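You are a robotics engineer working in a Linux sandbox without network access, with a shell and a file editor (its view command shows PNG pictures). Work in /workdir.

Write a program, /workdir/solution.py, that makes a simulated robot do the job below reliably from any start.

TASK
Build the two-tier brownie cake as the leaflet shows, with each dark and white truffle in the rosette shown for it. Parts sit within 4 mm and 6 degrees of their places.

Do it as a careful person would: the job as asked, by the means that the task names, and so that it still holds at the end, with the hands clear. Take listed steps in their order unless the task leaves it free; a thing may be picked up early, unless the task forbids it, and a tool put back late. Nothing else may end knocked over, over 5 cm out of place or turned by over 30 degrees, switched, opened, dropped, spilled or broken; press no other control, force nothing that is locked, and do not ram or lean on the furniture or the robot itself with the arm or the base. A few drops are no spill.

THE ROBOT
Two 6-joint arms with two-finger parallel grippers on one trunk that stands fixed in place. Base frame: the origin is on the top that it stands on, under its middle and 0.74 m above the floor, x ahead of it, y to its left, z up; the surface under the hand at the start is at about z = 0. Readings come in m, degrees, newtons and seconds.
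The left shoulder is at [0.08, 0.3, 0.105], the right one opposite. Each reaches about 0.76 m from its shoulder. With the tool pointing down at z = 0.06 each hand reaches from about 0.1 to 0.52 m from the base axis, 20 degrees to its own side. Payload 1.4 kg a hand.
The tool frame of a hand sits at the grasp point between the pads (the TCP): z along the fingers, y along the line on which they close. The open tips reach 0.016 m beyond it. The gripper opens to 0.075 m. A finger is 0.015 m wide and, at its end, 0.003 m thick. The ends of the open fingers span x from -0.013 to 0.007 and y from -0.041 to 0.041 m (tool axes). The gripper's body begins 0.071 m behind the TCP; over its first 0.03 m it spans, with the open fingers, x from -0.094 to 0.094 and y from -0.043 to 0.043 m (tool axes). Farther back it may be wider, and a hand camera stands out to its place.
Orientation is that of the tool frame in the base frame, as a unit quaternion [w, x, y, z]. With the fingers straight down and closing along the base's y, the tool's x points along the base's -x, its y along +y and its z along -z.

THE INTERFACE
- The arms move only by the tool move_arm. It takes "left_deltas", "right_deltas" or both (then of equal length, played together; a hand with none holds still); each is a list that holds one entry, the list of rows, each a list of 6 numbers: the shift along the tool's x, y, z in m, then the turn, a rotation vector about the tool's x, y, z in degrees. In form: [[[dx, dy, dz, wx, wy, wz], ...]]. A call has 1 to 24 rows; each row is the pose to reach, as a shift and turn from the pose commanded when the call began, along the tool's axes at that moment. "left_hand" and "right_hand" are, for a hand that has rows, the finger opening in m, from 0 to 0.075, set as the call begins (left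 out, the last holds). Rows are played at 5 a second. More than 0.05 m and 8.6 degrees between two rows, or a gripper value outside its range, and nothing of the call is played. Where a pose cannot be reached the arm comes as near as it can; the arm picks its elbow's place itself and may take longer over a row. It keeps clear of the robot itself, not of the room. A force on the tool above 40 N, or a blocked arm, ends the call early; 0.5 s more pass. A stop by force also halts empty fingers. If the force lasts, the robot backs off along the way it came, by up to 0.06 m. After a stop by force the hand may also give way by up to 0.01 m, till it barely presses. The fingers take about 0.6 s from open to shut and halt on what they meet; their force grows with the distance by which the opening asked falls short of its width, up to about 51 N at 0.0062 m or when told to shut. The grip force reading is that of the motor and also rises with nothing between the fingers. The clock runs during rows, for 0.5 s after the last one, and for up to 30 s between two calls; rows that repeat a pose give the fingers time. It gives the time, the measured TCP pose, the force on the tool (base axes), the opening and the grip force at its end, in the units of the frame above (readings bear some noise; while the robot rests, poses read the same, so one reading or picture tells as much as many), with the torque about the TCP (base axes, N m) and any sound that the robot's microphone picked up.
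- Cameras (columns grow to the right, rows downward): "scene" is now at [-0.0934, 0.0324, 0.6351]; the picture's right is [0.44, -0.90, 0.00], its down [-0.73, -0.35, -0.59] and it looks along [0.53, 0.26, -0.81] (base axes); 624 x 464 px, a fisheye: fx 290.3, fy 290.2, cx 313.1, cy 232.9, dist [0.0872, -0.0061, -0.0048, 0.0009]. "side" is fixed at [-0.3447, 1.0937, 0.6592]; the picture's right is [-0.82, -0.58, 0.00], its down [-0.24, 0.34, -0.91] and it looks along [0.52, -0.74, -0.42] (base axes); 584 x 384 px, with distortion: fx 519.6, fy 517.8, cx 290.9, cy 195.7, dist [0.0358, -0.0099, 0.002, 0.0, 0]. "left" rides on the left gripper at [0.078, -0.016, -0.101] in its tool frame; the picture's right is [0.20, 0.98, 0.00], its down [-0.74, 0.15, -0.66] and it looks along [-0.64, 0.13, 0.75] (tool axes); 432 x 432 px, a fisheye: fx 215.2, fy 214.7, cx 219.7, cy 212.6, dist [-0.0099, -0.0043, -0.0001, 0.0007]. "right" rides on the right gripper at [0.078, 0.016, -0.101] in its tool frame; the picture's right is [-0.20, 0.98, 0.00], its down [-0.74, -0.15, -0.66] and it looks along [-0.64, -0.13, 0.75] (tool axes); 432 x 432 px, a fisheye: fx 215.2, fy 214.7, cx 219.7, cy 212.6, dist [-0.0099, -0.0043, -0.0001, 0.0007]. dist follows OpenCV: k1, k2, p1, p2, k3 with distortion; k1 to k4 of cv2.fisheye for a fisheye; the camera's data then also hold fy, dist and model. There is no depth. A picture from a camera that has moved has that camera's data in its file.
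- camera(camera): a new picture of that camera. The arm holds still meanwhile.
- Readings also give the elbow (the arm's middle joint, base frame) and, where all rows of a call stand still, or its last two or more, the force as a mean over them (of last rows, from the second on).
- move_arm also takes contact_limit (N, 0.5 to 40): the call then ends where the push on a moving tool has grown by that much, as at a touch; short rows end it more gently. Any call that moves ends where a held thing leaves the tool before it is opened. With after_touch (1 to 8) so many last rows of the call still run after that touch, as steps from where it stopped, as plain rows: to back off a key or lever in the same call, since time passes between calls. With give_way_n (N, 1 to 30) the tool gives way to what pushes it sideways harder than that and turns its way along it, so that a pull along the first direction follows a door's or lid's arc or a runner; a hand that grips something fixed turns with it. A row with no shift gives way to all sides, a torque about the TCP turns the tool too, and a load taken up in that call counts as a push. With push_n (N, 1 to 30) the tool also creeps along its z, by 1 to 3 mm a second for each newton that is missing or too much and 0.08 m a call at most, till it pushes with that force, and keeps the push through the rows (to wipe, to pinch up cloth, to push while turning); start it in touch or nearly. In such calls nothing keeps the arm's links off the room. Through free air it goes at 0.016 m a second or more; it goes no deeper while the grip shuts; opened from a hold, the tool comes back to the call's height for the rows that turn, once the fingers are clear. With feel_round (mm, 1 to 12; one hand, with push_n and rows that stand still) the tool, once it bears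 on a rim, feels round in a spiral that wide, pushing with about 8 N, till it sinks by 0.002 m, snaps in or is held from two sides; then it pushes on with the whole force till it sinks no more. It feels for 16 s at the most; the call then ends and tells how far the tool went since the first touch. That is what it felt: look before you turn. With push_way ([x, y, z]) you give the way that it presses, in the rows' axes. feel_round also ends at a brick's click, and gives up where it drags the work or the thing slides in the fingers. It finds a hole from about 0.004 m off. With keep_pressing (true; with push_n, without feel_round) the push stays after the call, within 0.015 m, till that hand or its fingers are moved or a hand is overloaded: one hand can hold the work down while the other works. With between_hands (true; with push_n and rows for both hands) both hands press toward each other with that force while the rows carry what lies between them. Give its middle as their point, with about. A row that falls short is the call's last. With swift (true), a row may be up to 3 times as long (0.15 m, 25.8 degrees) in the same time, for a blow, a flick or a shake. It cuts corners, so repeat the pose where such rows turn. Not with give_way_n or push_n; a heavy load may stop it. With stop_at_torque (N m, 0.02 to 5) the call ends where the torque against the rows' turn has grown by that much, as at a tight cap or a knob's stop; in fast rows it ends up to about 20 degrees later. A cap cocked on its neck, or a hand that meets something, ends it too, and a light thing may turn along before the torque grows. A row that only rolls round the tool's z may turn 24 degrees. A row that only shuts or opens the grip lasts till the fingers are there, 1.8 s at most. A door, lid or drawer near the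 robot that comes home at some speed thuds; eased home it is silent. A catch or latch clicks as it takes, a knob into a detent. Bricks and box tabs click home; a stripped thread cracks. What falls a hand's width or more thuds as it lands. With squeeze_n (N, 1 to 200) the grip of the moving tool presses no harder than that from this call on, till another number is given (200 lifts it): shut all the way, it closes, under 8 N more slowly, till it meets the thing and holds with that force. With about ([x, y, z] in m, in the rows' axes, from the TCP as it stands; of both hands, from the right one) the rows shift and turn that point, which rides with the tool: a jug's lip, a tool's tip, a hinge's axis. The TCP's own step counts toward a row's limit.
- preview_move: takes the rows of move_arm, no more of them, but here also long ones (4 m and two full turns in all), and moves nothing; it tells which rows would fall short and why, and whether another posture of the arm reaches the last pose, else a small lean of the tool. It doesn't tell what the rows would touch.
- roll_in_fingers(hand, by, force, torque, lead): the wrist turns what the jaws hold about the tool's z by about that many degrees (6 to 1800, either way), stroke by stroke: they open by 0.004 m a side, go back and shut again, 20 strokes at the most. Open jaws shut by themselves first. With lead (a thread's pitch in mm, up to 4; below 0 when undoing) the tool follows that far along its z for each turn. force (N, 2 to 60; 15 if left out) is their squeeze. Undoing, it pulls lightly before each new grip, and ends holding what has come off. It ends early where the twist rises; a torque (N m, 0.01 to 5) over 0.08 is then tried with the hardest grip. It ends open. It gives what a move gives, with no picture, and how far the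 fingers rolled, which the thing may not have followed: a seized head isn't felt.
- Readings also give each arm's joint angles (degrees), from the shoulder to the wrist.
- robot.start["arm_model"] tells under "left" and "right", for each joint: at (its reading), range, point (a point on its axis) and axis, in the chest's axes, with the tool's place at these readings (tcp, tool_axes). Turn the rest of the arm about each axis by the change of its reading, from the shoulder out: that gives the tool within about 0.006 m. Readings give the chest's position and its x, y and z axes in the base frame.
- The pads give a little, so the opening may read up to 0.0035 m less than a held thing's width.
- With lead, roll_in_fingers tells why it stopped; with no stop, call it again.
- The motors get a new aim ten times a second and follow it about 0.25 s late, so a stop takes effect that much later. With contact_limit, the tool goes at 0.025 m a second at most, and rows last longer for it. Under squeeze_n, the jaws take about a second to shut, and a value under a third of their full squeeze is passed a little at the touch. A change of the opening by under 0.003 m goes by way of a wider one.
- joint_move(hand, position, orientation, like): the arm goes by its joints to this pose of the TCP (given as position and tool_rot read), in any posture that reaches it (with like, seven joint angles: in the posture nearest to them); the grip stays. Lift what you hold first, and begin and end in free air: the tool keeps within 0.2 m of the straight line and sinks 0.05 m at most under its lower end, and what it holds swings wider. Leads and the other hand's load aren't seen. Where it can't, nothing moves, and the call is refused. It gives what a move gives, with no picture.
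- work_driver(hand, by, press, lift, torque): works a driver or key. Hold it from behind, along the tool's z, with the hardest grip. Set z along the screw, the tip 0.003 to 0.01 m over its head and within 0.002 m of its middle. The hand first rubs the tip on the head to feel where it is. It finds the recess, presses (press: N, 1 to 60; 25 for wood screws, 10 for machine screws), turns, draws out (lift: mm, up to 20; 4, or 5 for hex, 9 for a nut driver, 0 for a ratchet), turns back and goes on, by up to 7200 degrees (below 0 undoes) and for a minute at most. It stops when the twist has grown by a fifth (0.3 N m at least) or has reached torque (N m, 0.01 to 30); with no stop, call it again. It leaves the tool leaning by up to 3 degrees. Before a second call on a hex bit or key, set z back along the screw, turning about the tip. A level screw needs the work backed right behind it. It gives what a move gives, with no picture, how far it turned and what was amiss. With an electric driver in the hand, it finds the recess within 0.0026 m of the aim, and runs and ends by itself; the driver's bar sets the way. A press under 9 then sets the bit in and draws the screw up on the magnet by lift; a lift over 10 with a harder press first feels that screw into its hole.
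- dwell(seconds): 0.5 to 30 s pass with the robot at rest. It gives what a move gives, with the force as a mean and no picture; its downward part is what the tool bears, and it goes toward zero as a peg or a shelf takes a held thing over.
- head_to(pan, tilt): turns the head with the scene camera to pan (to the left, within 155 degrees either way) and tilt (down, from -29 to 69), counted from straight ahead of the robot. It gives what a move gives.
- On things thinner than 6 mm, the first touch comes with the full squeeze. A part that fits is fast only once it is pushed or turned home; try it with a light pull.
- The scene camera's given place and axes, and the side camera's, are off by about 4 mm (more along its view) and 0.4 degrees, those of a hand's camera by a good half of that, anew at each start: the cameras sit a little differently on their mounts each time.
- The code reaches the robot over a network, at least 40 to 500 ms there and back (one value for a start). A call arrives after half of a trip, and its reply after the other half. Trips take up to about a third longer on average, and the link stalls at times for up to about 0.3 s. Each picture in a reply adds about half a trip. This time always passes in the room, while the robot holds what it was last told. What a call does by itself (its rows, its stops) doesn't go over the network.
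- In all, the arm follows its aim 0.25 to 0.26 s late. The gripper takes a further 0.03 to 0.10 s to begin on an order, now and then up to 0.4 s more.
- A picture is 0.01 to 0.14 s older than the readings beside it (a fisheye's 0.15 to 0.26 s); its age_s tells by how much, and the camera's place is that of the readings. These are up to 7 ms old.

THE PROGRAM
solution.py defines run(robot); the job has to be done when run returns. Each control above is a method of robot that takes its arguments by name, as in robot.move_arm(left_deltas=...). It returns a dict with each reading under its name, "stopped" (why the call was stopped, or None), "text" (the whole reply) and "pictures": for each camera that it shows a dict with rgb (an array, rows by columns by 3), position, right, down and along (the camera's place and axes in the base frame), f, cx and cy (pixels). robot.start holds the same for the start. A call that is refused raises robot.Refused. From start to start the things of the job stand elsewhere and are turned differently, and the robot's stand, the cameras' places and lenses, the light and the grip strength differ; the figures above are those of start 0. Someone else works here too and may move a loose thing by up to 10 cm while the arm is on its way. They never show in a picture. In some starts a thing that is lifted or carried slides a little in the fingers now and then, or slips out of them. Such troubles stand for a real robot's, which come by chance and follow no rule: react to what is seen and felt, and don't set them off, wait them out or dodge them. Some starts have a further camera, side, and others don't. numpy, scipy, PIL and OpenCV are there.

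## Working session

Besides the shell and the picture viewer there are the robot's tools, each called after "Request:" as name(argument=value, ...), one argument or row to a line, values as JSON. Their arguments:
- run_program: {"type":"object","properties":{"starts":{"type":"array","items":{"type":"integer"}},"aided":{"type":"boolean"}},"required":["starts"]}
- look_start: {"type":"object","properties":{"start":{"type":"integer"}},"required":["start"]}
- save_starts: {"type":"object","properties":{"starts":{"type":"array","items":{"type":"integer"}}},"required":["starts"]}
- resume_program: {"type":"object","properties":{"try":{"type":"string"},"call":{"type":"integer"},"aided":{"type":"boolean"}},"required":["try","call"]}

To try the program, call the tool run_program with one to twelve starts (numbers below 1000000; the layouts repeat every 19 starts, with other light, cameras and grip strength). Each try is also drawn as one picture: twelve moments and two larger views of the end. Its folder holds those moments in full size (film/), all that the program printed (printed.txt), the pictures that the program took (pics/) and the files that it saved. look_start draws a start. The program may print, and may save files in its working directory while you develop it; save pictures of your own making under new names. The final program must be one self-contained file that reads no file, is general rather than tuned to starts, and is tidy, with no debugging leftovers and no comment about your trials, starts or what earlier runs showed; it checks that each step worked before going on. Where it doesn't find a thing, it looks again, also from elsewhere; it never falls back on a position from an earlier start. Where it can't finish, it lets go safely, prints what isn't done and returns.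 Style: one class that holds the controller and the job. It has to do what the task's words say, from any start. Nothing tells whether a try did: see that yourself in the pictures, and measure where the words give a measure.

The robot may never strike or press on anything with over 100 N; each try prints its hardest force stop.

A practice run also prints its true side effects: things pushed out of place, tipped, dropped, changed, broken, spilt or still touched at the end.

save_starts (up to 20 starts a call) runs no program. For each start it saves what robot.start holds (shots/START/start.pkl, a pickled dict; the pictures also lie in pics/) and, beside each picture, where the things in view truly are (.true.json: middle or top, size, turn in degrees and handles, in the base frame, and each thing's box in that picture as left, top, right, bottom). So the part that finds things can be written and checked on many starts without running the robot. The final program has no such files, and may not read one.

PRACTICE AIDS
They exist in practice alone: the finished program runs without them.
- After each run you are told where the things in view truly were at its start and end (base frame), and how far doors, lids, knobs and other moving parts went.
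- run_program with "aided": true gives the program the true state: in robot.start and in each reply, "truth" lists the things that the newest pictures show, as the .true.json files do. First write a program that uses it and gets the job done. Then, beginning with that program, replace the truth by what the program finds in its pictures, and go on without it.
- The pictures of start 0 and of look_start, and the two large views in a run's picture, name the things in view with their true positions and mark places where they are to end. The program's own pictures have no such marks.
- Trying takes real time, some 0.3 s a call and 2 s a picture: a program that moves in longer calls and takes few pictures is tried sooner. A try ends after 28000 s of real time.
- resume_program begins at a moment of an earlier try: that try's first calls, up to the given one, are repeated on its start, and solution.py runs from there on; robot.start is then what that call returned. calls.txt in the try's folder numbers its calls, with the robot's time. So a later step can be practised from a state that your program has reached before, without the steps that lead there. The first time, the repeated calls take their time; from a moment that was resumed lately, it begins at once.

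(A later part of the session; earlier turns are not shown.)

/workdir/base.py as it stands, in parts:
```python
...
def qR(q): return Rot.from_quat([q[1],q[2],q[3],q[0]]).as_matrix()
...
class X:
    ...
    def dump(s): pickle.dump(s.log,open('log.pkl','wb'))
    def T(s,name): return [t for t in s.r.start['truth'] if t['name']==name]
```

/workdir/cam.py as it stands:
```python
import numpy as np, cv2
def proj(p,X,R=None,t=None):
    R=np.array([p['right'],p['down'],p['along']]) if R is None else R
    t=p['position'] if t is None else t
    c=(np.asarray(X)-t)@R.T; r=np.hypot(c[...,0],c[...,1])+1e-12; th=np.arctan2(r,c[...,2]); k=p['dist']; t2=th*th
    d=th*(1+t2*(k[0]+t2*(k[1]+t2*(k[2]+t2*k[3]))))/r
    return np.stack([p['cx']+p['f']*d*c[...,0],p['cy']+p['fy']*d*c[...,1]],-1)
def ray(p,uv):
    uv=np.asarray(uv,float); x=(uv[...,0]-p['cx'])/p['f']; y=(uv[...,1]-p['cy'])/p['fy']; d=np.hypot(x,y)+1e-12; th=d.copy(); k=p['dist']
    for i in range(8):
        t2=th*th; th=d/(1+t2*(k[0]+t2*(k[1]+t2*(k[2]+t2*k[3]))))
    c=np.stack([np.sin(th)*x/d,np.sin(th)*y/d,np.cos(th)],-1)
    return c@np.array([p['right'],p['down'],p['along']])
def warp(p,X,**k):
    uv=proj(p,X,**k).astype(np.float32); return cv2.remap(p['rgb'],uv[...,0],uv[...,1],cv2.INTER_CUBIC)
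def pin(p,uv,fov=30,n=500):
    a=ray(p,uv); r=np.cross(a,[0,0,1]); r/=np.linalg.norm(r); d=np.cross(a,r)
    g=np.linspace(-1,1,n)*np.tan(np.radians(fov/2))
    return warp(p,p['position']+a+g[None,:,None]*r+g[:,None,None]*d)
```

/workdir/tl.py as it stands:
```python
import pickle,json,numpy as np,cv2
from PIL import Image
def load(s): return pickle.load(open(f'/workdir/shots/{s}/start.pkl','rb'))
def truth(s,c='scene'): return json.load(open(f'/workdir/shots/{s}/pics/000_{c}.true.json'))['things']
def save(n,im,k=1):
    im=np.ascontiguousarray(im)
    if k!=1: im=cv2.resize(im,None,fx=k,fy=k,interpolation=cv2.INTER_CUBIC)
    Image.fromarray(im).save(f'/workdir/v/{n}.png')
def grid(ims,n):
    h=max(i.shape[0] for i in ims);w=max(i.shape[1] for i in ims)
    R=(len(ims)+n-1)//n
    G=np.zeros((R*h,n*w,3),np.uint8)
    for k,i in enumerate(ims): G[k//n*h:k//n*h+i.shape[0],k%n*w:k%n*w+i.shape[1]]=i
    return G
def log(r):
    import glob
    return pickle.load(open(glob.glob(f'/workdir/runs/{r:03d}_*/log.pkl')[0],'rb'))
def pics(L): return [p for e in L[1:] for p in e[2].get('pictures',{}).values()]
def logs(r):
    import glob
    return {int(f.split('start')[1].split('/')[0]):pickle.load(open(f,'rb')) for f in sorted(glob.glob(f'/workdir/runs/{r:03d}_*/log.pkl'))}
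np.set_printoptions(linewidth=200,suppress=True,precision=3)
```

View /workdir/v/parts.png

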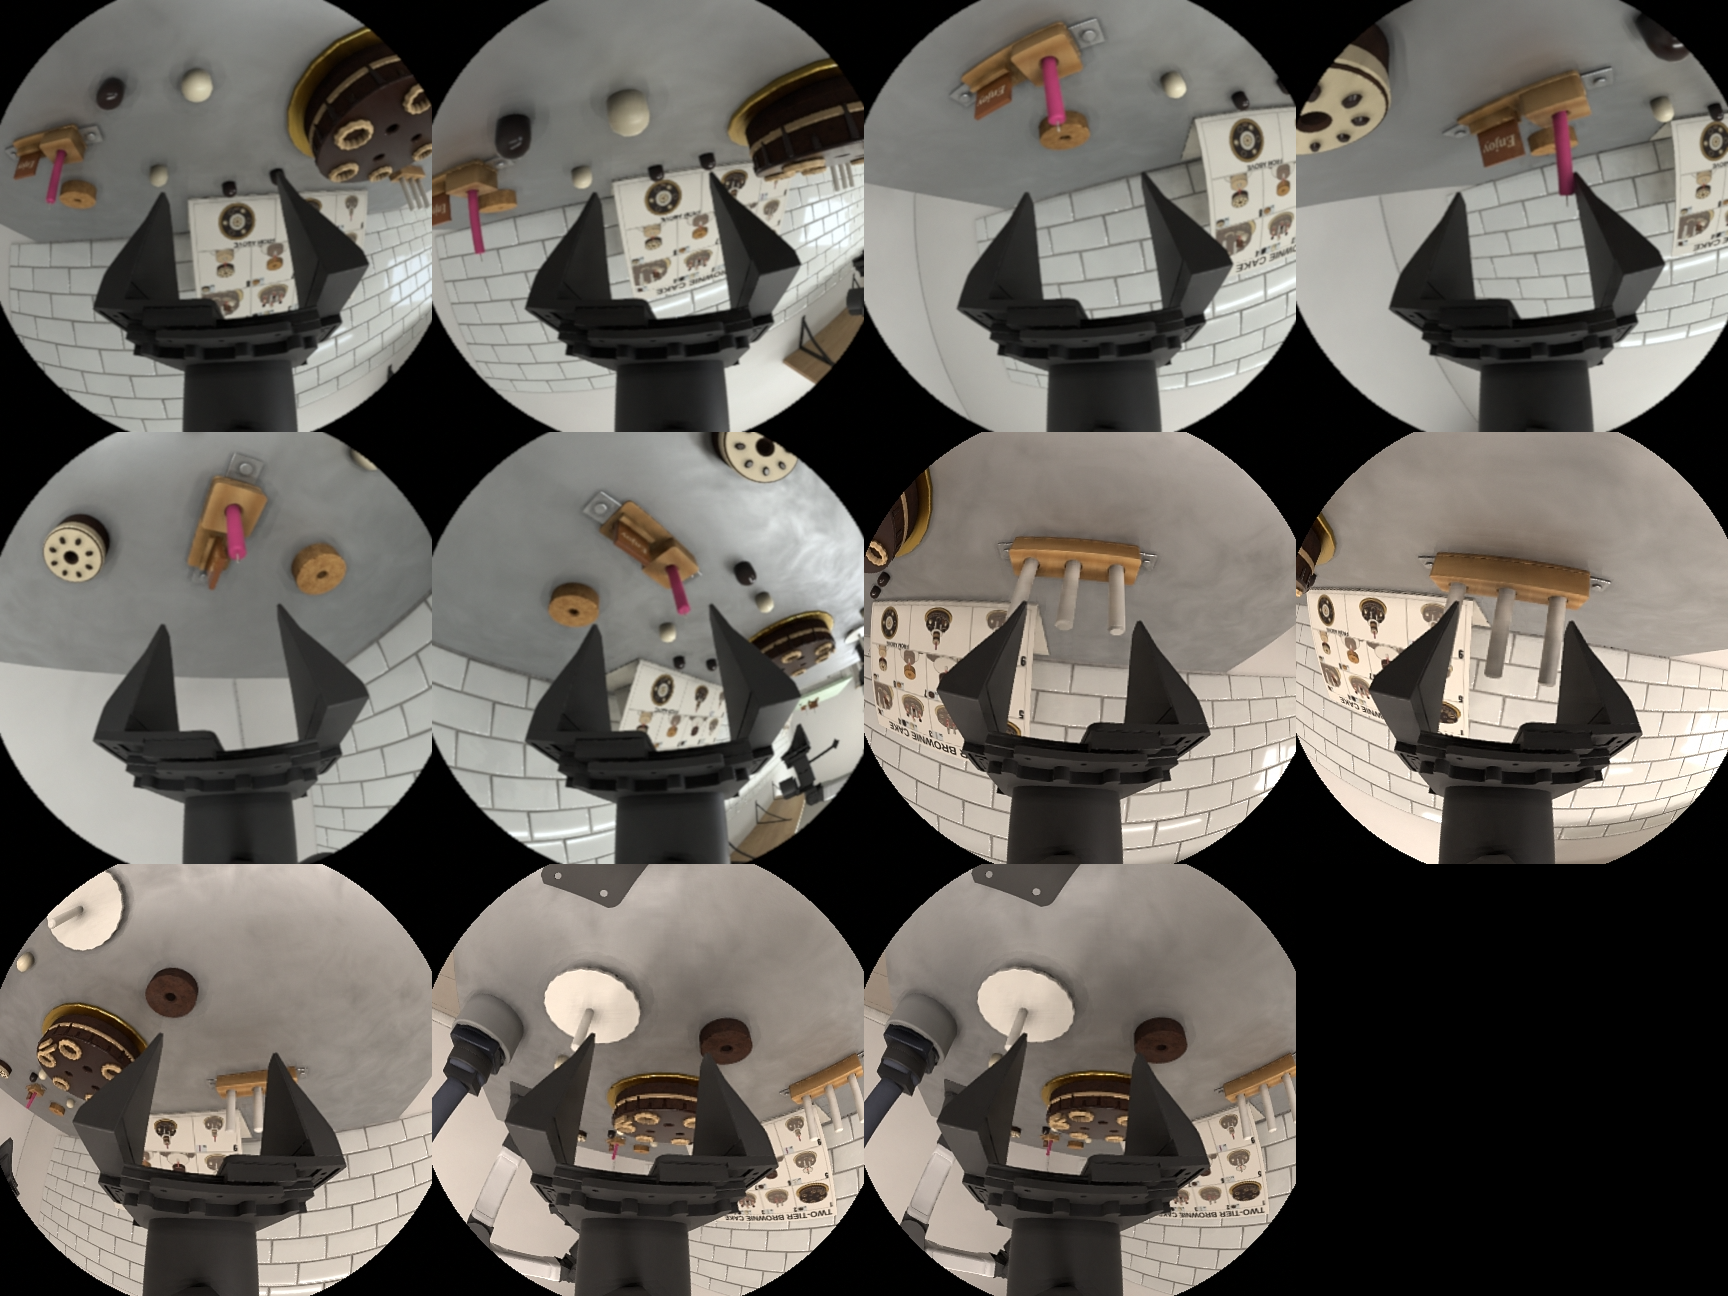

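```bash
cd /workdir; cat > f1.py <<'E'
from tl import *; from cam import *; from base import *
s=load(0); print(s['arm_model']['left']); print({k:v for k,v in s.items() if k not in('pictures','arm_model','text')}.keys())
ims=[]
for h in('left','right'):
  for i in range(19):
    s=load(i); p=s['pictures'][h]; R=qR(s[h+'_tool_rot']); t=R.T@(p['position']-np.array(s[h+'_position'])); M=np.array([p['right'],p['down'],p['along']])@R
    if i<4: print(h,i,t*1e3,M.ravel(),s[h+'_grip_width'])
    if i<6: ims.append(p['rgb'][150:290,120:320])
save('f',grid(ims,3),3)
E
python f1.py
```

```text
{'at': [0.46, 25.08, 0.0, 76.39, 79.15, 89.24, 0.9], 'range': [[-148.0, 173.0], [-88.0, 118.0], [0.0, 0.0], [2.0, 175.0], [-88.0, 88.0], [2.0, 178.0], [-118.0, 118.0]], 'point': [[0.06, 0.3, -0.0409], [0.08, 0.2998, 0.0], [0.08, 0.2998, 0.0], [0.1919, 0.2989, 0.2391], [0.4439, 0.2969, 0.2492], [0.4826, 0.2966, 0.1748], [0.4428, 0.2965, 0.1399]], 'axis': [[0.0, 0.0, -1.0], [0.008, 1.0, 0.0], [0.0, 0.0, 0.0], [0.008, 1.0, 0.0], [0.008, 1.0, 0.0], [0.9999, -0.008, -0.0108], [0.0109, 0.0131, 0.9999]], 'slides': [False, False, False, False, False, False, False], 'tcp': [0.3973, 0.2944, 0.0094], 'tool_axes': [[-0.9999, -0.0076, 0.011], [-0.0078, 0.9999, -0.013], [-0.0109, -0.0131, -0.9999]]}
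dict_keys(['stopped', 'time_s', 'left_position', 'left_tool_rot', 'left_force', 'left_ft_torque', 'left_grip_width', 'left_grip_force', 'left_joint angles', 'left_elbow', 'right_position', 'right_tool_rot', 'right_force', 'right_ft_torque', 'right_grip_width', 'right_grip_force', 'right_joint angles', 'right_elbow', 'chest position', 'chest axes', 'head pan, tilt'])
left 0 [  77.903  -15.749 -100.642] [ 0.205  0.979  0.001 -0.738  0.155 -0.657 -0.643  0.134  0.754] 0.0748
left 1 [  78.273  -15.5   -100.517] [ 0.203  0.979 -0.001 -0.738  0.153 -0.658 -0.644  0.134  0.753] 0.0751
left 2 [  78.543  -15.994 -100.877] [ 0.202  0.979  0.001 -0.74   0.154 -0.654 -0.641  0.132  0.756] 0.0749
left 3 [  78.311  -16.548 -100.574] [ 0.203  0.979  0.    -0.739  0.154 -0.656 -0.642  0.133  0.755] 0.0752
right 0 [  77.427   15.659 -100.919] [-0.201  0.98  -0.001 -0.739 -0.152 -0.657 -0.644 -0.131  0.754] 0.0751
right 1 [  77.34    16.26  -101.346] [-0.202  0.979 -0.002 -0.739 -0.154 -0.656 -0.643 -0.131  0.755] 0.0749
right 2 [  77.701   16.914 -100.87 ] [-0.203  0.979  0.002 -0.74  -0.152 -0.655 -0.641 -0.134  0.756] 0.0747
right 3 [  78.401   16.508 -100.739] [-0.201  0.98   0.    -0.739 -0.152 -0.656 -0.642 -0.132  0.755] 0.0748
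```

View /workdir/v/f.png

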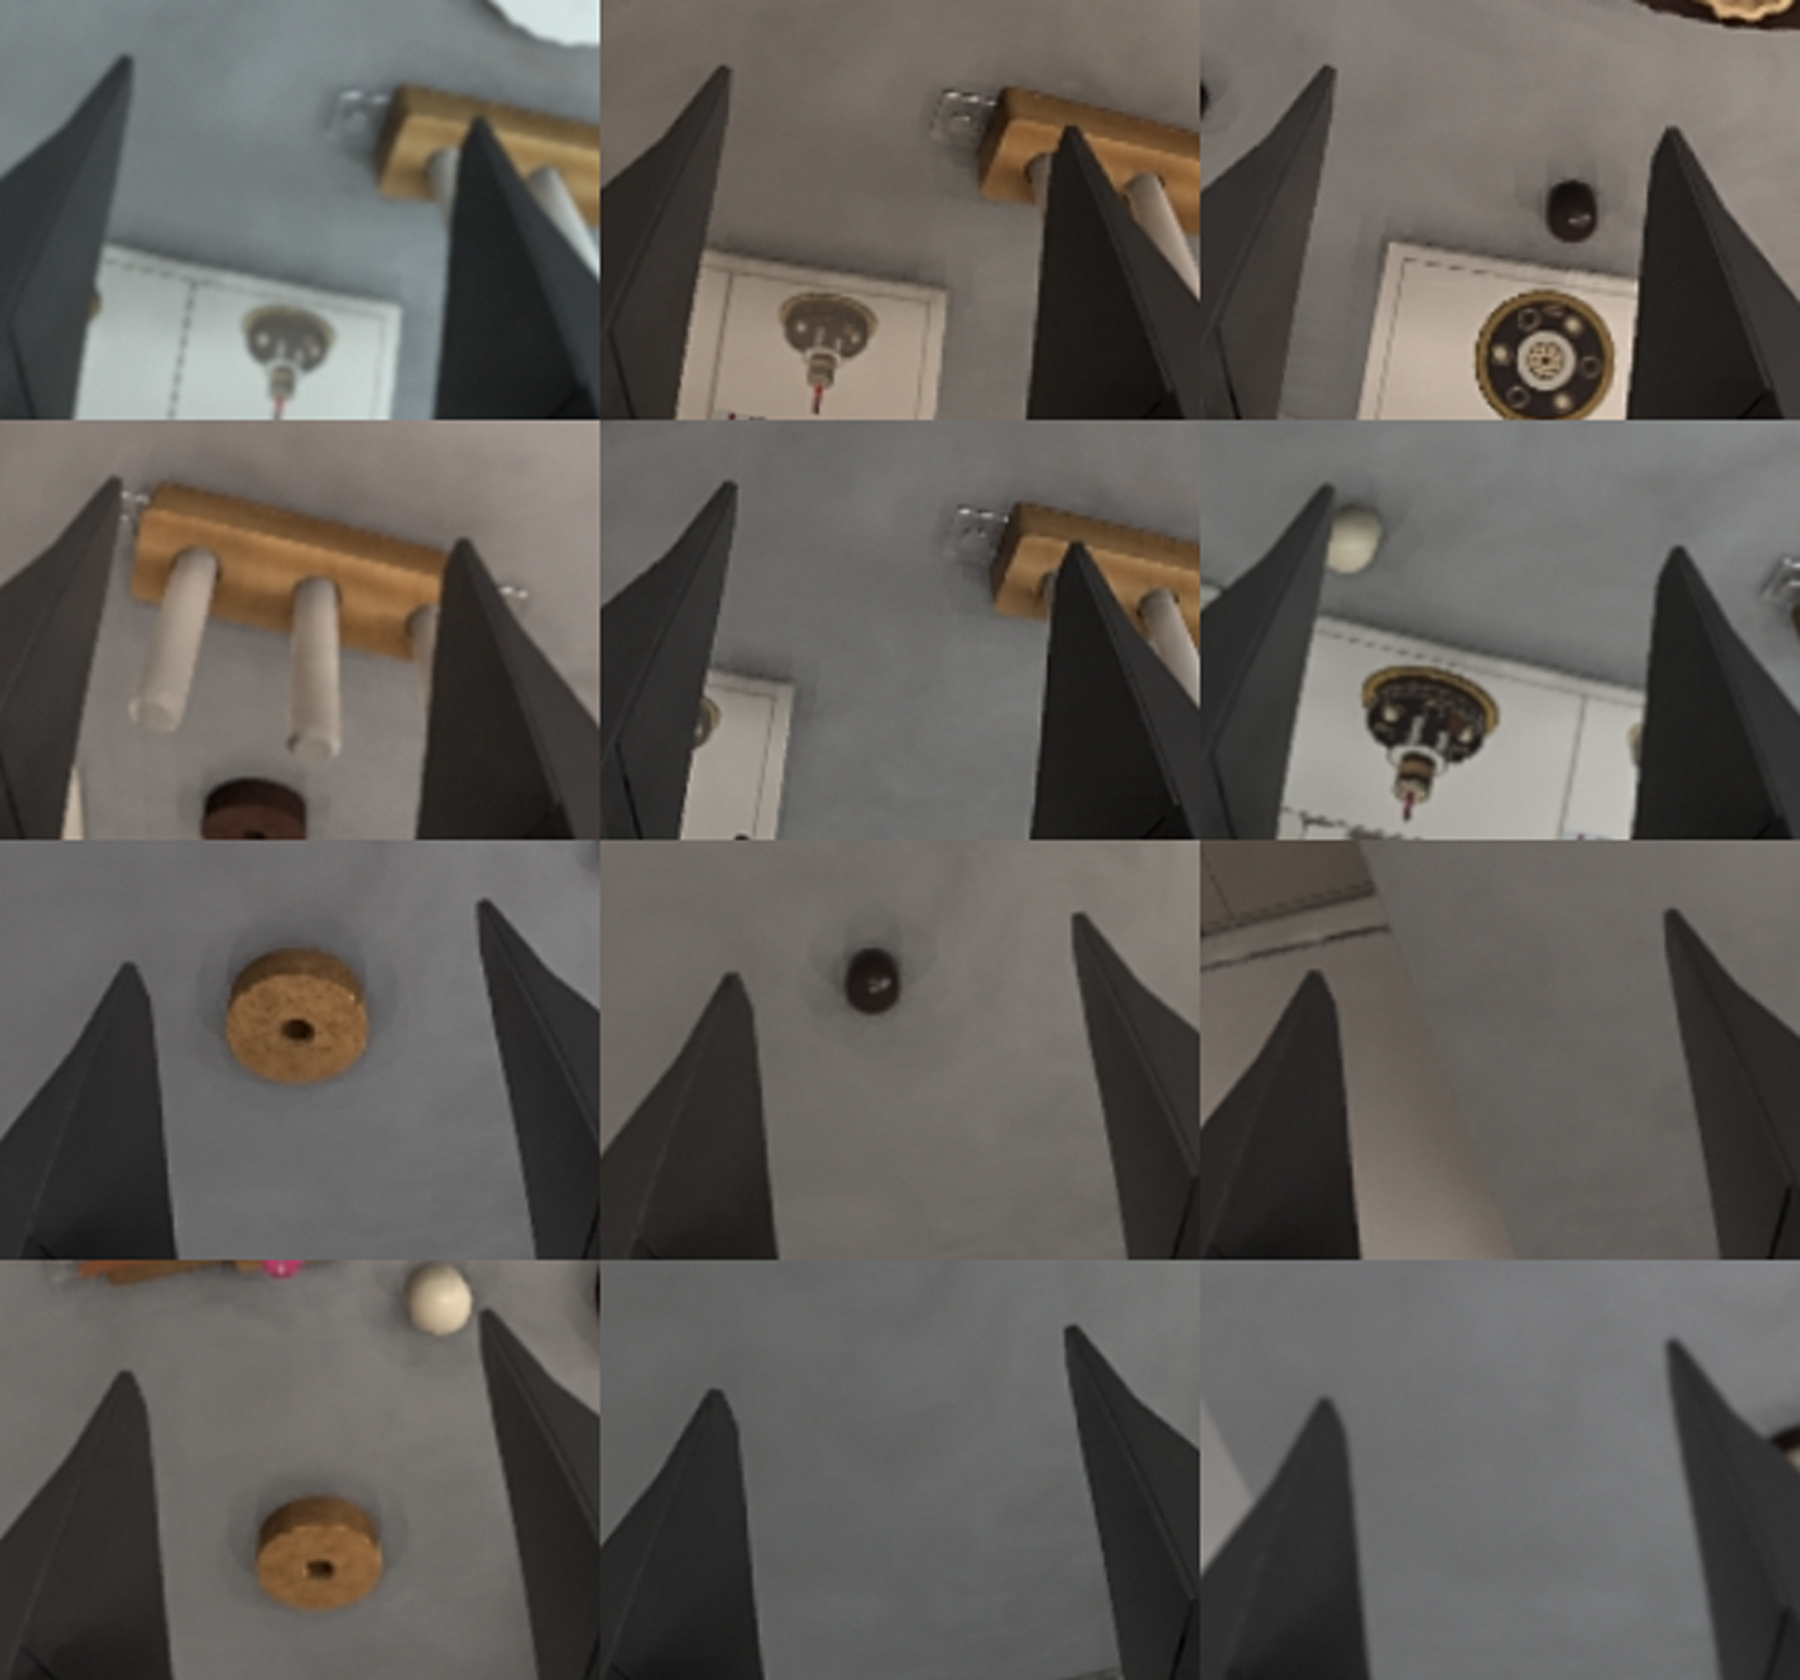

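```bash
cd /workdir; cat > f2.py <<'E'
from tl import *; from cam import *; from base import *
L=log(8); P=[(e[2]['pictures'],e) for e in L[1:] if e[1].get('tag')=='open']
last={}
O=[]
for e in L[1:]:
    last.update(e[2])
    if e[1].get('tag')=='open':
        h,p=list(e[2]['pictures'].items())[0]; R=qR(last[h+'_tool_rot']); t=R.T@(p['position']-np.array(last[h+'_position'])); M=np.array([p['right'],p['down'],p['along']])@R
        O.append(dict(p,position=t,right=M[0],down=M[1],along=M[2],w=last[h+'_grip_width'],h=h)); print(h,O[-1]['w'])
def tri(a,b,sg,pa=O[0],pb=O[2]):
    f=lambda u:(np.array(u)+.5)/3-.5+[50,150]
    ra,rb=ray(pa,f(a)),ray(pb,f(b)); ca=pa['position']-[0,sg*pa['w']/2,0]; cb=pb['position']-[0,sg*pb['w']/2,0]
    s=np.linalg.lstsq(np.c_[ra,-rb],cb-ca,rcond=None)[0]; return (ca+ra*s[0])*1e3,(cb+rb*s[1])*1e3
for n,a,b,sg in(('tip',(333,58),(446,74),-1),('outer corner',(70,320),(230,362),-1),('inner corner',(190,353),(382,385),-1),('kink',(270,128),(405,145),-1),('tip',(677,118),(572,97),1),('kink',(848,345),(732,350),1),('outer base',(880,425),(755,427),1),('inner near',(797,425),(643,422),1),('far inner',(633,420),(530,417),1)):
    print(n,sg,*tri(a,b,sg))
pickle.dump(O,open('O.pkl','wb'))
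g=lambda im:(255*(im/255.)**.6).astype(np.uint8)
save('f',grid([g(O[i]['rgb'][150:380,60:380]) for i in(0,2,4,6)],2),3)
E
python f2.py
```

```text
left 0.0749
left 0.0498
left 0.025
left 0.0004
right 0.0749
right 0.0499
right 0.025
right 0.0
tip -1 [ 5.809 -3.389 18.918] [ 5.888 -3.39  18.966]
outer corner -1 [  6.941 -26.027 -58.043] [  6.56  -26.045 -58.707]
inner corner -1 [  9.368  -5.922 -60.039] [  9.46   -5.925 -59.884]
kink -1 [  7.411  -8.666 -10.56 ] [  7.764  -8.678 -10.283]
tip 1 [ 6.67  -0.665 17.337] [ 6.658 -0.665 17.329]
kink 1 [  4.763  22.844 -42.234] [  3.545  23.011 -44.001]
outer base 1 [  7.066  21.309 -60.441] [  7.066  21.309 -60.441]
inner near 1 [  8.098   3.229 -60.596] [  8.038   3.229 -60.701]
far inner 1 [-48.477   1.751 -28.199] [-49.014   1.792 -29.174]
```

View /workdir/v/f.png

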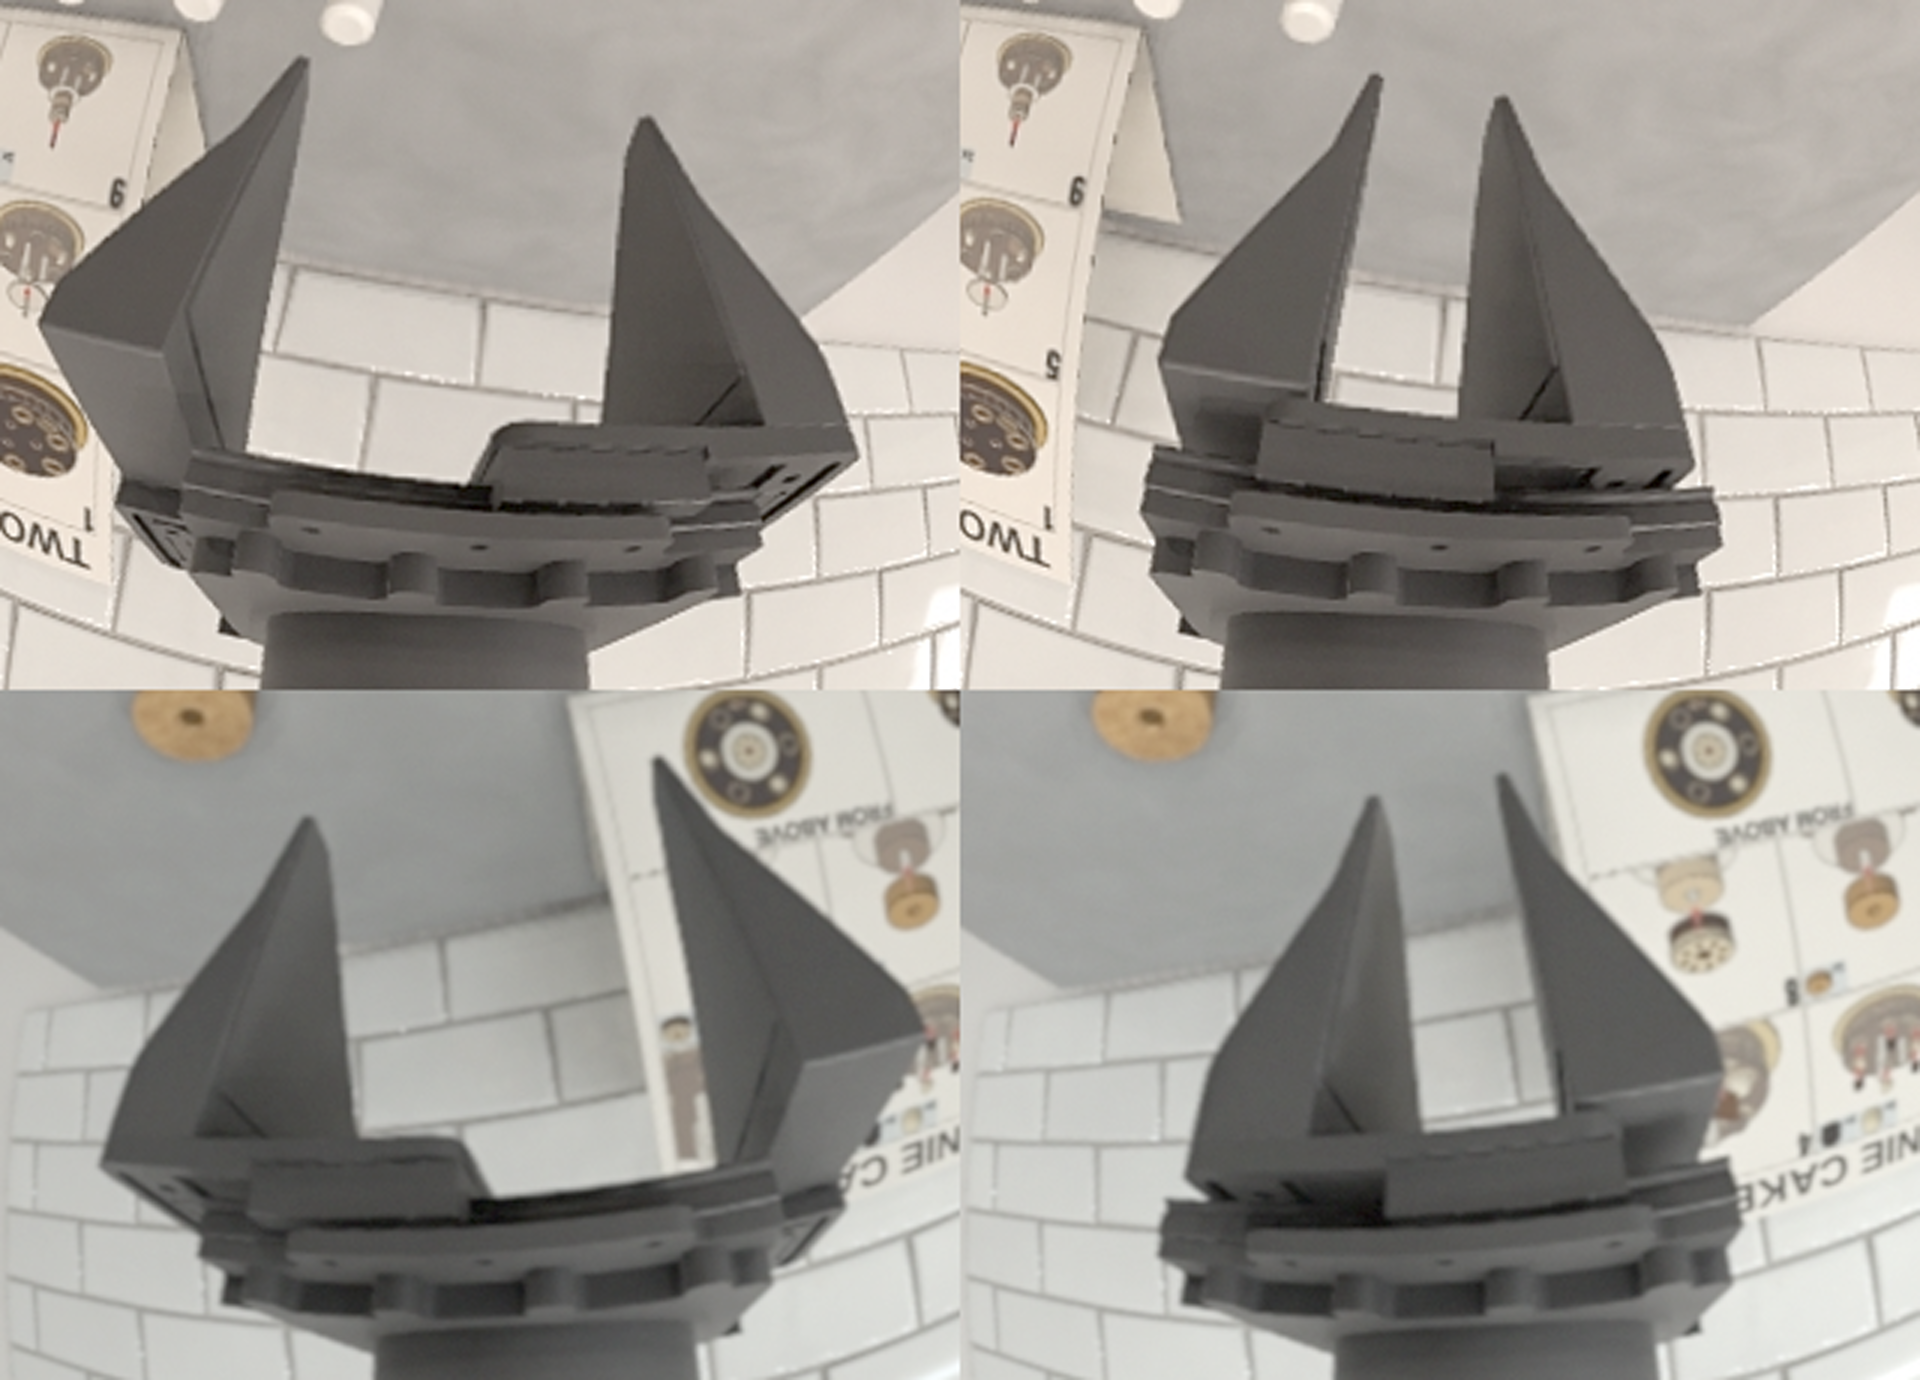

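```bash
cd /workdir; cat > f3.py <<'E'
from tl import *; from cam import *; from base import *
from scipy.optimize import least_squares
from vis0 import edges,unit,rod
# nominal mount
ts=[];Ms=[];ims=[]
for h,sg in(('left',1),('right',-1)):
  for i in range(19):
    s=load(i); p=s['pictures'][h]; R=qR(s[h+'_tool_rot']); t=R.T@(p['position']-np.array(s[h+'_position'])); M=np.array([p['right'],p['down'],p['along']])@R
    ts.append(t*[1,sg,1]); Ms.append(np.diag([sg,1,1])@M@np.diag([1,sg,1])); ims.append((h,dict(p,w=s[h+'_grip_width'])))
print(np.mean(ts,0)*1e3,np.std(ts,0)*1e3); M=np.mean(Ms,0); U,_,V=np.linalg.svd(M); M=U@V; print(M.round(5).tolist(),np.std(Ms,0)*1e3, cv2.Rodrigues(M)[0].ravel().round(5).tolist())
O=pickle.load(open('O.pkl','rb')); p=O[0]
for u in((665,117),(645,150),(640,200),(635,300),(630,420)):
    r=ray(p,(np.array(u)+.5)/3-.5+[50,150]); print('far',(p['position']+r*(.0375-.002-p['position'][1])/r[1])*1e3)
for u in((338,62),(330,150),(305,300),(277,450)):
    r=ray(p,(np.array(u)+.5)/3-.5+[50,150]); print('far-',(p['position']+r*(-.0375-.002-p['position'][1])/r[1])*1e3)
E
python f3.py
```

```text
[  78.292  -16.266 -100.799] [0.595 0.511 0.423]
[[0.20242, 0.9793, 0.00032], [-0.73893, 0.15295, -0.6562], [-0.64266, 0.13259, 0.75459]] [[1.03  0.225 0.948]
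 [0.858 1.042 0.967]
 [0.962 0.963 0.83 ]] [0.59873, 0.48805, -1.30421]
far [ 4.054 35.5   20.979]
far [-8.747 35.5   24.521]
far [-17.082  35.5    15.   ]
far [-29.651  35.5    -6.459]
far [-41.736  35.5   -32.075]
far- [  5.518 -39.5    18.044]
far- [-15.531 -39.5    13.624]
far- [-36.872 -39.5   -13.687]
far- [-45.644 -39.5   -47.057]
```

```bash
cd /workdir; cat an2.py; head -20 an4.py; python -c "
from tl import *; from base import *; from kin import *
L=log(8); last={}
for e in L:
    last.update(e[2])
    if e[0]=='move_arm' and e[1].get('h')=='left': print(last['left_position'],last['left_tool_rot'],last['left_joint angles'],last['left_grip_width'],last['right_position'],last['right_joint angles'])
    if e[0]=='camera' and 'left' in e[2]['pictures']: p=e[2]['pictures']['left']; print('   cam',repr(p['position'].tolist()),p['along'].tolist())
" | head -20
```

```text
from tl import *; from vis0 import *; from kin import *
G,F=pickle.load(open('F.pkl','rb'))
def ortho(R):
    U,_,V=np.linalg.svd(R); return U@V
def prep(F):
  for f in F:
    K=f['K']; h=f['h']; q=np.array(f['r'][h+'_joint angles'])[K.k]; f['q']=q; p,R=K.fk(q); P=f['p']
    f['Rr']=ortho(np.array([P['right'],P['down'],P['along']])); f['mt']=R.T@(P['position']-p); f['mR']=f['Rr']@R
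  for key in {(f['s'],f['h']) for f in F}:
    g=[f for f in F if (f['s'],f['h'])==key]; mt=np.mean([f['mt'] for f in g],0); mR=ortho(np.mean([f['mR'] for f in g],0))
    for f in g:
        f['mt']=mt;f['mR']=mR; K=f['K']
        R=f['Rr'].T@mR; f['q2']=K.ik(f['p']['position']-R@mt,R,f['q'],False)[0]
        R=ortho(f['R1']@f['Rk'].T).T@mR; f['pt']=f['Rk']@f['t1']+f['c']-R@mt; f['Rt']=R
        f['qt']=K.ik(f['pt'],R,f['q'],False)[0]
if __name__=='__main__':
  prep(F)
  for key in sorted({(f['s'],f['h']) for f in F}):
    g=[f for f in F if (f['s'],f['h'])==key]; D=np.array([f['qt']-f['q2'] for f in g]); print(key,g[0]['mt'],D.mean(0),D.std(0),np.abs([f['q2']-f['q'] for f in g]).max())
  for f in F:
    if (f['s'],f['h'])==(3,'left'): print(f['tag'],f['q'].round(0),(f['q']-f['qc']).round(1),(f['qt']-f['q2']).round(2),((f['pt']-f['K'].fk(f['q2'])[0])*1e3).round(1),int(f['i']['w'].sum()))
from an3 import *
# linear model: twist of camera = sum of basis twists
def basis(f,q):
    K=f['K']; p,R,J,P=K.fk(q,True); A=J[3:].T; t=p+R@f['mt']; B={}
    def rot(a,c): return np.r_[np.cross(a,t-c),a]*np.pi/180
    def tr(a): return np.r_[a,0,0,0]*1e-3
    jt=np.array([rot(A[j],P[j]) for j in range(6)]); I=np.eye(3)
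    for j in range(6): B[f'off{j}']=[jt[j]]
    B['shiftxy']=[tr(a) for a in I[:2]]; B['shiftz']=[tr(I[2])]; B['tilt']=[rot(a,P[0]) for a in I[:2]]
    B['mt']=[tr(a) for a in R.T]; B['mr']=[rot(a,t) for a in R.T]; B['toolr']=[rot(a,p) for a in R.T[:2]]
    B['flex12']=[jt[j]*f['g'][j] for j in(1,2)]; B['flex34']=[jt[j]*f['g'][j] for j in(3,4)]
    B['play']=[jt[j]*f['dir'][j] for j in range(6)]
    B['gain']=[jt[j]*np.radians(q[j]-K.at[j]) for j in range(6)]
    for m in(2,4,9): B[f'sin{m}']=[jt[j]*g(m*np.radians(q[j])) for j in range(6) for g in(np.sin,np.cos)]
    B['len']=[tr(unit(P[2]-P[1])),tr(unit(P[3]-P[2])),tr(unit(P[4]-P[3]))]
    B['axis']=[rot(a,P[j]) for j in(1,2,3,4,5) for a in (unit(np.cross(A[j],A[j-1] if j not in(2,3) else P[j]-P[j-1])),)]+[rot(unit(P[j]-P[j-1]),P[j]) for j in(2,3)]+[rot(np.cross(A[j],unit(P[j]-P[j-1])),P[j]) for j in(2,3)]
    B['cake']=[tr(I[0]),tr(I[1]),rot(I[2],f['c'])]
    GB=[np.r_[(t-f['c']-[0,0,.053])*-.01,0,0,0],tr(-I[2])]+[jt[j]*f['dir'][j] for j in range(6)]+[jt[j]*f['g'][j] for j in(1,2,3,4)]
    return B,GB,t,f['mR']@R.T
X=run([5]*6+[30]*3+[4]*3+[e,.5,.5,2,2,e]+[.5]*6+[3]*2+[20]*3,'all')
[0.4451, 0.2946, 0.1533] [0.165, -0.001, 0.986, -0.007] [0.5, 17.3, 0.0, 77.8, 65.8, 89.5, 0.7] 0.0749 [0.4426, -0.2941, 0.1669] [0.6, 18.1, 0.0, 73.5, 70.0, 89.7, 0.8]
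   cam [0.3377, 0.2787, 0.223] [0.8542, 0.1262, -0.5044]
[0.4459, 0.294, 0.1533] [0.168, -0.001, 0.986, -0.006] [0.6, 17.3, 0.0, 77.8, 65.6, 89.5, 0.7] 0.0498 [0.4426, -0.2941, 0.1669] [0.6, 18.1, 0.0, 73.5, 70.0, 89.7, 0.8]
   cam [0.3384, 0.2782, 0.2226] [0.8563, 0.126, -0.5008]
[0.4458, 0.2939, 0.153] [0.167, 0.0, 0.986, -0.006] [0.6, 17.3, 0.0, 77.9, 65.5, 89.5, 0.7] 0.025 [0.4425, -0.2941, 0.1669] [0.6, 18.1, 0.0, 73.5, 70.0, 89.7, 0.8]
   cam [0.3383, 0.2781, 0.2224] [0.8561, 0.1257, -0.5013]
[0.4458, 0.2938, 0.1529] [0.167, 0.0, 0.986, -0.006] [0.6, 17.3, 0.0, 77.9, 65.5, 89.5, 0.7] 0.0004 [0.4425, -0.2941, 0.1669] [0.6, 18.1, 0.0, 73.5, 70.0, 89.7, 0.8]
   cam [0.3383, 0.278, 0.2223] [0.856, 0.1256, -0.5015]
[0.4457, 0.2937, 0.1528] [0.167, 0.0, 0.986, -0.006] [0.6, 17.3, 0.0, 77.9, 65.5, 89.5, 0.7] 0.04 [0.4425, -0.2941, 0.1669] [0.6, 18.1, 0.0, 73.5, 70.0, 89.7, 0.8]
[0.3577, 0.0992, 0.128] [0.006, 0.338, 0.941, -0.008] [34.3, 29.4, 0.0, 66.6, 83.1, 89.3, -5.1] 0.04 [0.3122, -0.0632, 0.2706] [39.4, -25.1, 0.0, 112.5, 28.6, 81.2, -3.7]
[0.3585, 0.0968, 0.1193] [-0.009, -0.414, 0.91, 0.007] [27.4, 22.8, 0.0, 78.5, 80.0, 89.7, 76.2] 0.04 [0.312, -0.063, 0.2699] [39.5, -25.1, 0.0, 112.6, 28.6, 81.2, -3.7]
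[0.3591, 0.102, 0.1279] [0.007, 0.668, 0.744, -0.003] [38.4, 25.7, 0.0, 72.2, 81.4, 89.6, -45.5] 0.04 [0.3115, -0.0629, 0.2695] [39.5, -25.1, 0.0, 112.7, 28.6, 81.2, -3.7]
[0.38, 0.2474, 0.198] [0.166, 0.008, 0.986, -0.001] [9.6, 5.6, 0.0, 81.6, 73.8, 92.8, 8.2] 0.04 [0.3113, -0.0628, 0.2693] [39.6, -25.1, 0.0, 112.8, 28.6, 81.2, -3.7]
[0.3795, 0.2488, 0.1975] [0.166, 0.006, 0.986, -0.001] [9.5, 5.4, 0.0, 82.0, 73.7, 92.8, 8.3] 0.0751 [0.3299, -0.3012, 0.2006] [-4.3, -14.3, 0.0, 101.5, 65.8, 77.8, -21.5]
[0.4199, 0.2227, 0.1367] [0.247, 0.076, 0.966, -0.017] [12.6, 4.2, 0.0, 99.6, 47.6, 92.0, 3.1] 0.0751 [0.3298, -0.3011, 0.2005] [-4.3, -14.3, 0.0, 101.5, 65.8, 77.8, -21.5]
   cam [0.3015, 0.2242, 0.187] [0.9364, -0.011, -0.3508]
[0.4102, 0.2209, 0.0861] [0.41, 0.076, 0.908, -0.037] [13.6, -10.7, 0.0, 134.5, 7.6, 92.8, 2.9] 0.0751 [0.3297, -0.3009, 0.2002] [-4.2, -14.3, 0.0, 101.5, 65.8, 77.9, -21.5]
   cam [0.282, 0.2257, 0.0941] [0.9992, -0.035, -0.0154]
[0.2508, 0.2031, 0.1431] [0.162, 0.247, 0.955, -0.04] [26.9, -20.7, 0.0, 117.1, 64.4, 89.5, -2.0] 0.0751 [0.3296, -0.3008, 0.2] [-4.2, -14.4, 0.0, 101.6, 65.8, 77.9, -21.5]
   cam [0.1488, 0.2395, 0.2132] [0.8132, -0.2997, -0.4988]
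```

```bash
cd /workdir; df -h /workdir | tail -1; du -sh runs; python -c "
import pickle; G,F=pickle.load(open('F.pkl','rb')); print(G)
from tl import *
for t in truth(0): print(t)
print(json.load(open('/workdir/shots/0/pics/000_scene.true.json')).keys())
L=log(8)
print(L[0][2]['text'][:600]); print([e[2]['text'] for e in L if e[0]=='move_arm'][0]); print(L[0][2].keys())
"; ls runs/008_start9 runs/008_start9/pics | head -30; cat runs/008_start9/calls.txt | head -5
```

```text
/dev/vda        252G  1.8G   80G   3% /
252M	runs
{'ros': 0.0758, 'rm': np.float64(0.015633424856883515), 'a': np.float64(0.0037929805945846077), 'b': np.float64(0.0044170693462399786), 'zc': np.float64(0.05693291430472312), 'hole': np.float64(0.032826619792780565), 'hr': np.float64(0.007501521901513764), 'top': 0.053, 'R': np.float64(0.0989747117328345), 'slot': np.float64(0.08636711481031523), 'rail': np.float64(0.008463569257269038), 'ra': np.float64(-0.00019234893470471), 'rb': np.float64(0.0045499591095472915), 'rz': np.float64(0.058273782222902325)}
{'name': 'glazed brownie cake', 'centre': [0.278, 0.141, 0.031], 'size': [0.236, 0.236, 0.061], 'yaw': -98.0, 'tilt': 0, 'foot_top_z': [0.0, 0.061], 'box': [291, 216, 382, 302]}
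{'name': 'cake pillar', 'centre': [0.46, 0.46, 0.052], 'size': [0.015, 0.015, 0.095], 'yaw': -90.0, 'tilt': 0, 'foot_top_z': [0.004, 0.099]}
{'name': 'cake pillar', 'centre': [0.46, 0.415, 0.052], 'size': [0.015, 0.015, 0.095], 'yaw': -90.0, 'tilt': 0, 'foot_top_z': [0.004, 0.099], 'box': [275, 157, 281, 179]}
{'name': 'cake pillar', 'centre': [0.46, 0.37, 0.052], 'size': [0.015, 0.015, 0.095], 'yaw': -90.0, 'tilt': 0, 'foot_top_z': [0.004, 0.099]}
{'name': 'tier plate', 'centre': [0.352, 0.395, 0.031], 'size': [0.1, 0.1, 0.062], 'yaw': -60.0, 'tilt': 0, 'foot_top_z': [0.0, 0.062], 'box': [254, 192, 283, 219]}
{'name': 'brownie layer', 'centre': [0.222, 0.36, 0.01], 'size': [0.059, 0.059, 0.02], 'yaw': -162.0, 'tilt': 0, 'foot_top_z': [0.0, 0.02], 'box': [252, 232, 264, 253]}
{'name': 'coffee sponge layer', 'centre': [0.491, -0.322, 0.01], 'size': [0.059, 0.059, 0.02], 'yaw': -63.0, 'tilt': 0, 'foot_top_z': [0.0, 0.02], 'box': [500, 246, 522, 269]}
{'name': 'iced top layer', 'centre': [0.316, -0.224, 0.013], 'size': [0.059, 0.059, 0.026], 'yaw': -119.0, 'tilt': 0, 'foot_top_z': [0.0, 0.026], 'box': [462, 283, 488, 310]}
{'name': 'pink candle', 'centre': [0.385, -0.195, 0.039], 'size': [0.01, 0.01, 0.07], 'yaw': -90.0, 'tilt': 0, 'foot_top_z': [0.004, 0.074], 'box': [468, 258, 480, 271]}
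{'name': 'chocolate plaque', 'centre': [0.385, -0.244, 0.022], 'size': [0.034, 0.005, 0.036], 'yaw': -90.0, 'tilt': 0, 'foot_top_z': [0.004, 0.04], 'box': [478, 269, 496, 281]}
{'name': 'dark truffle', 'centre': [0.323, -0.133, 0.011], 'size': [0.024, 0.024, 0.022], 'yaw': 53.0, 'tilt': 0, 'foot_top_z': [0.0, 0.023], 'box': [437, 277, 447, 288]}
{'name': 'white truffle', 'centre': [0.438, -0.174, 0.011], 'size': [0.024, 0.024, 0.022], 'yaw': 134.0, 'tilt': 0, 'foot_top_z': [0.0, 0.023], 'box': [459, 249, 468, 258]}
{'name': 'dark truffle', 'centre': [0.397, -0.024, 0.011], 'size': [0.024, 0.024, 0.022], 'yaw': -97.0, 'tilt': 0, 'foot_top_z': [0.0, 0.023], 'box': [405, 240, 415, 251]}
{'name': 'white truffle', 'centre': [0.533, -0.089, 0.011], 'size': [0.024, 0.024, 0.022], 'yaw': -69.0, 'tilt': 0, 'foot_top_z': [0.0, 0.023], 'box': [437, 213, 446, 223]}
{'name': 'dark truffle', 'centre': [0.255, -0.026, 0.011], 'size': [0.024, 0.024, 0.022], 'yaw': -95.0, 'tilt': 0, 'foot_top_z': [0.0, 0.023], 'box': [390, 284, 401, 296]}
{'name': 'white truffle', 'centre': [0.108, -0.089, 0.011], 'size': [0.024, 0.024, 0.022], 'yaw': 138.0, 'tilt': 0, 'foot_top_z': [0.0, 0.023], 'box': [395, 349, 409, 362]}
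dict_keys(['time_s', 'things'])
time_s: 0.0
left_position: [0.3975, 0.2944, 0.1058]
left_tool_rot: [-0.005, -0.002, 1.0, -0.005]
left_force: [-0.3, -0.5, 0.2]
left_ft_torque: [0.01, -0.03, 0.04]
left_grip_width: 0.0749
left_grip_force: 0.1
left_joint angles: [0.5, 25.1, 0.0, 78.4, 77.1, 89.4, 0.8]
left_elbow: [0.1932, 0.2977, 0.3444]
right_position: [0.3982, -0.2947, 0.1218]
right_tool_rot: [-0.01, 0.002, 1.0, 0.004]
right_force: [0.2, 0.3, -0.8]
right_ft_torque: [-0.04, -0.04, 0.03]
right_grip_width: 0.0749
right_grip_force: 0.0
right_joint angles: [0.6, 26.0, 0.0, 73.5, 81.7, 89.5, 0.8]
right_elbow: [0.1963, -0.2978, 0.343
time_s: 5.3
left_position: [0.4451, 0.2946, 0.1533]
left_tool_rot: [0.165, -0.001, 0.986, -0.007]
left_force: [1.6, -1.0, 2.2]
left_mean force: [2.14, -0.36, 1.52]
left_ft_torque: [0.01, 0.08, 0.04]
left_grip_width: 0.0749
left_grip_force: 0.1
left_joint angles: [0.5, 17.3, 0.0, 77.8, 65.8, 89.5, 0.7]
left_elbow: [0.1594, 0.2992, 0.3543]
right_position: [0.4426, -0.2941, 0.1669]
right_tool_rot: [0.16, 0.001, 0.987, 0.005]
right_force: [1.6, -0.4, 1.4]
right_mean force: [1.7, 0.0, 0.86]
right_ft_torque: [-0.04, 0.07, -0.01]
right_grip_width: 0.0749
right_grip_force: 0.1
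right_joint angles: [0.6, 18.1, 0.0, 73.5, 70.0, 89.7, 0.8]
right_elbow: [0.1606, -0.2995, 0.3562]
left joints allow a turn about the tool's z of: [120.0, -120.0]
chest position: [0.0001, 0.0001, 0.1052]
chest axes: [[1.0, 0.0, 0.0], [0.0, 1.0, 0.0], [0.0, 0.0, 1.0]]
head pan, tilt: [0.1, 49.9]
dict_keys(['stopped', 'text', 'time_s', 'left_position', 'left_tool_rot', 'left_force', 'left_ft_torque', 'left_grip_width', 'left_grip_force', 'left_joint angles', 'left_elbow', 'right_position', 'right_tool_rot', 'right_force', 'right_ft_torque', 'right_grip_width', 'right_grip_force', 'right_joint angles', 'right_elbow', 'chest position', 'chest axes', 'head pan, tilt', 'truth', 'pictures', 'arm_model'])
runs/008_start9:
calls.txt
film
film.png
log.pkl
pics
printed.txt
solution.py

runs/008_start9/pics:
000_left.json
000_left.png
000_right.json
000_right.png
000_scene.json
000_scene.png
000_side.json
000_side.png
006_left.json
006_left.png
008_left.json
008_left.png
010_left.json
010_left.png
013_left.json
013_left.png
016_right.json
016_right.png
019_right.json
019_right.png
1 0.9 s joint_move
2 2.0 s joint_move
3 3.5 s head_to
4 5.3 s move_arm
5 5.5 s camera
```

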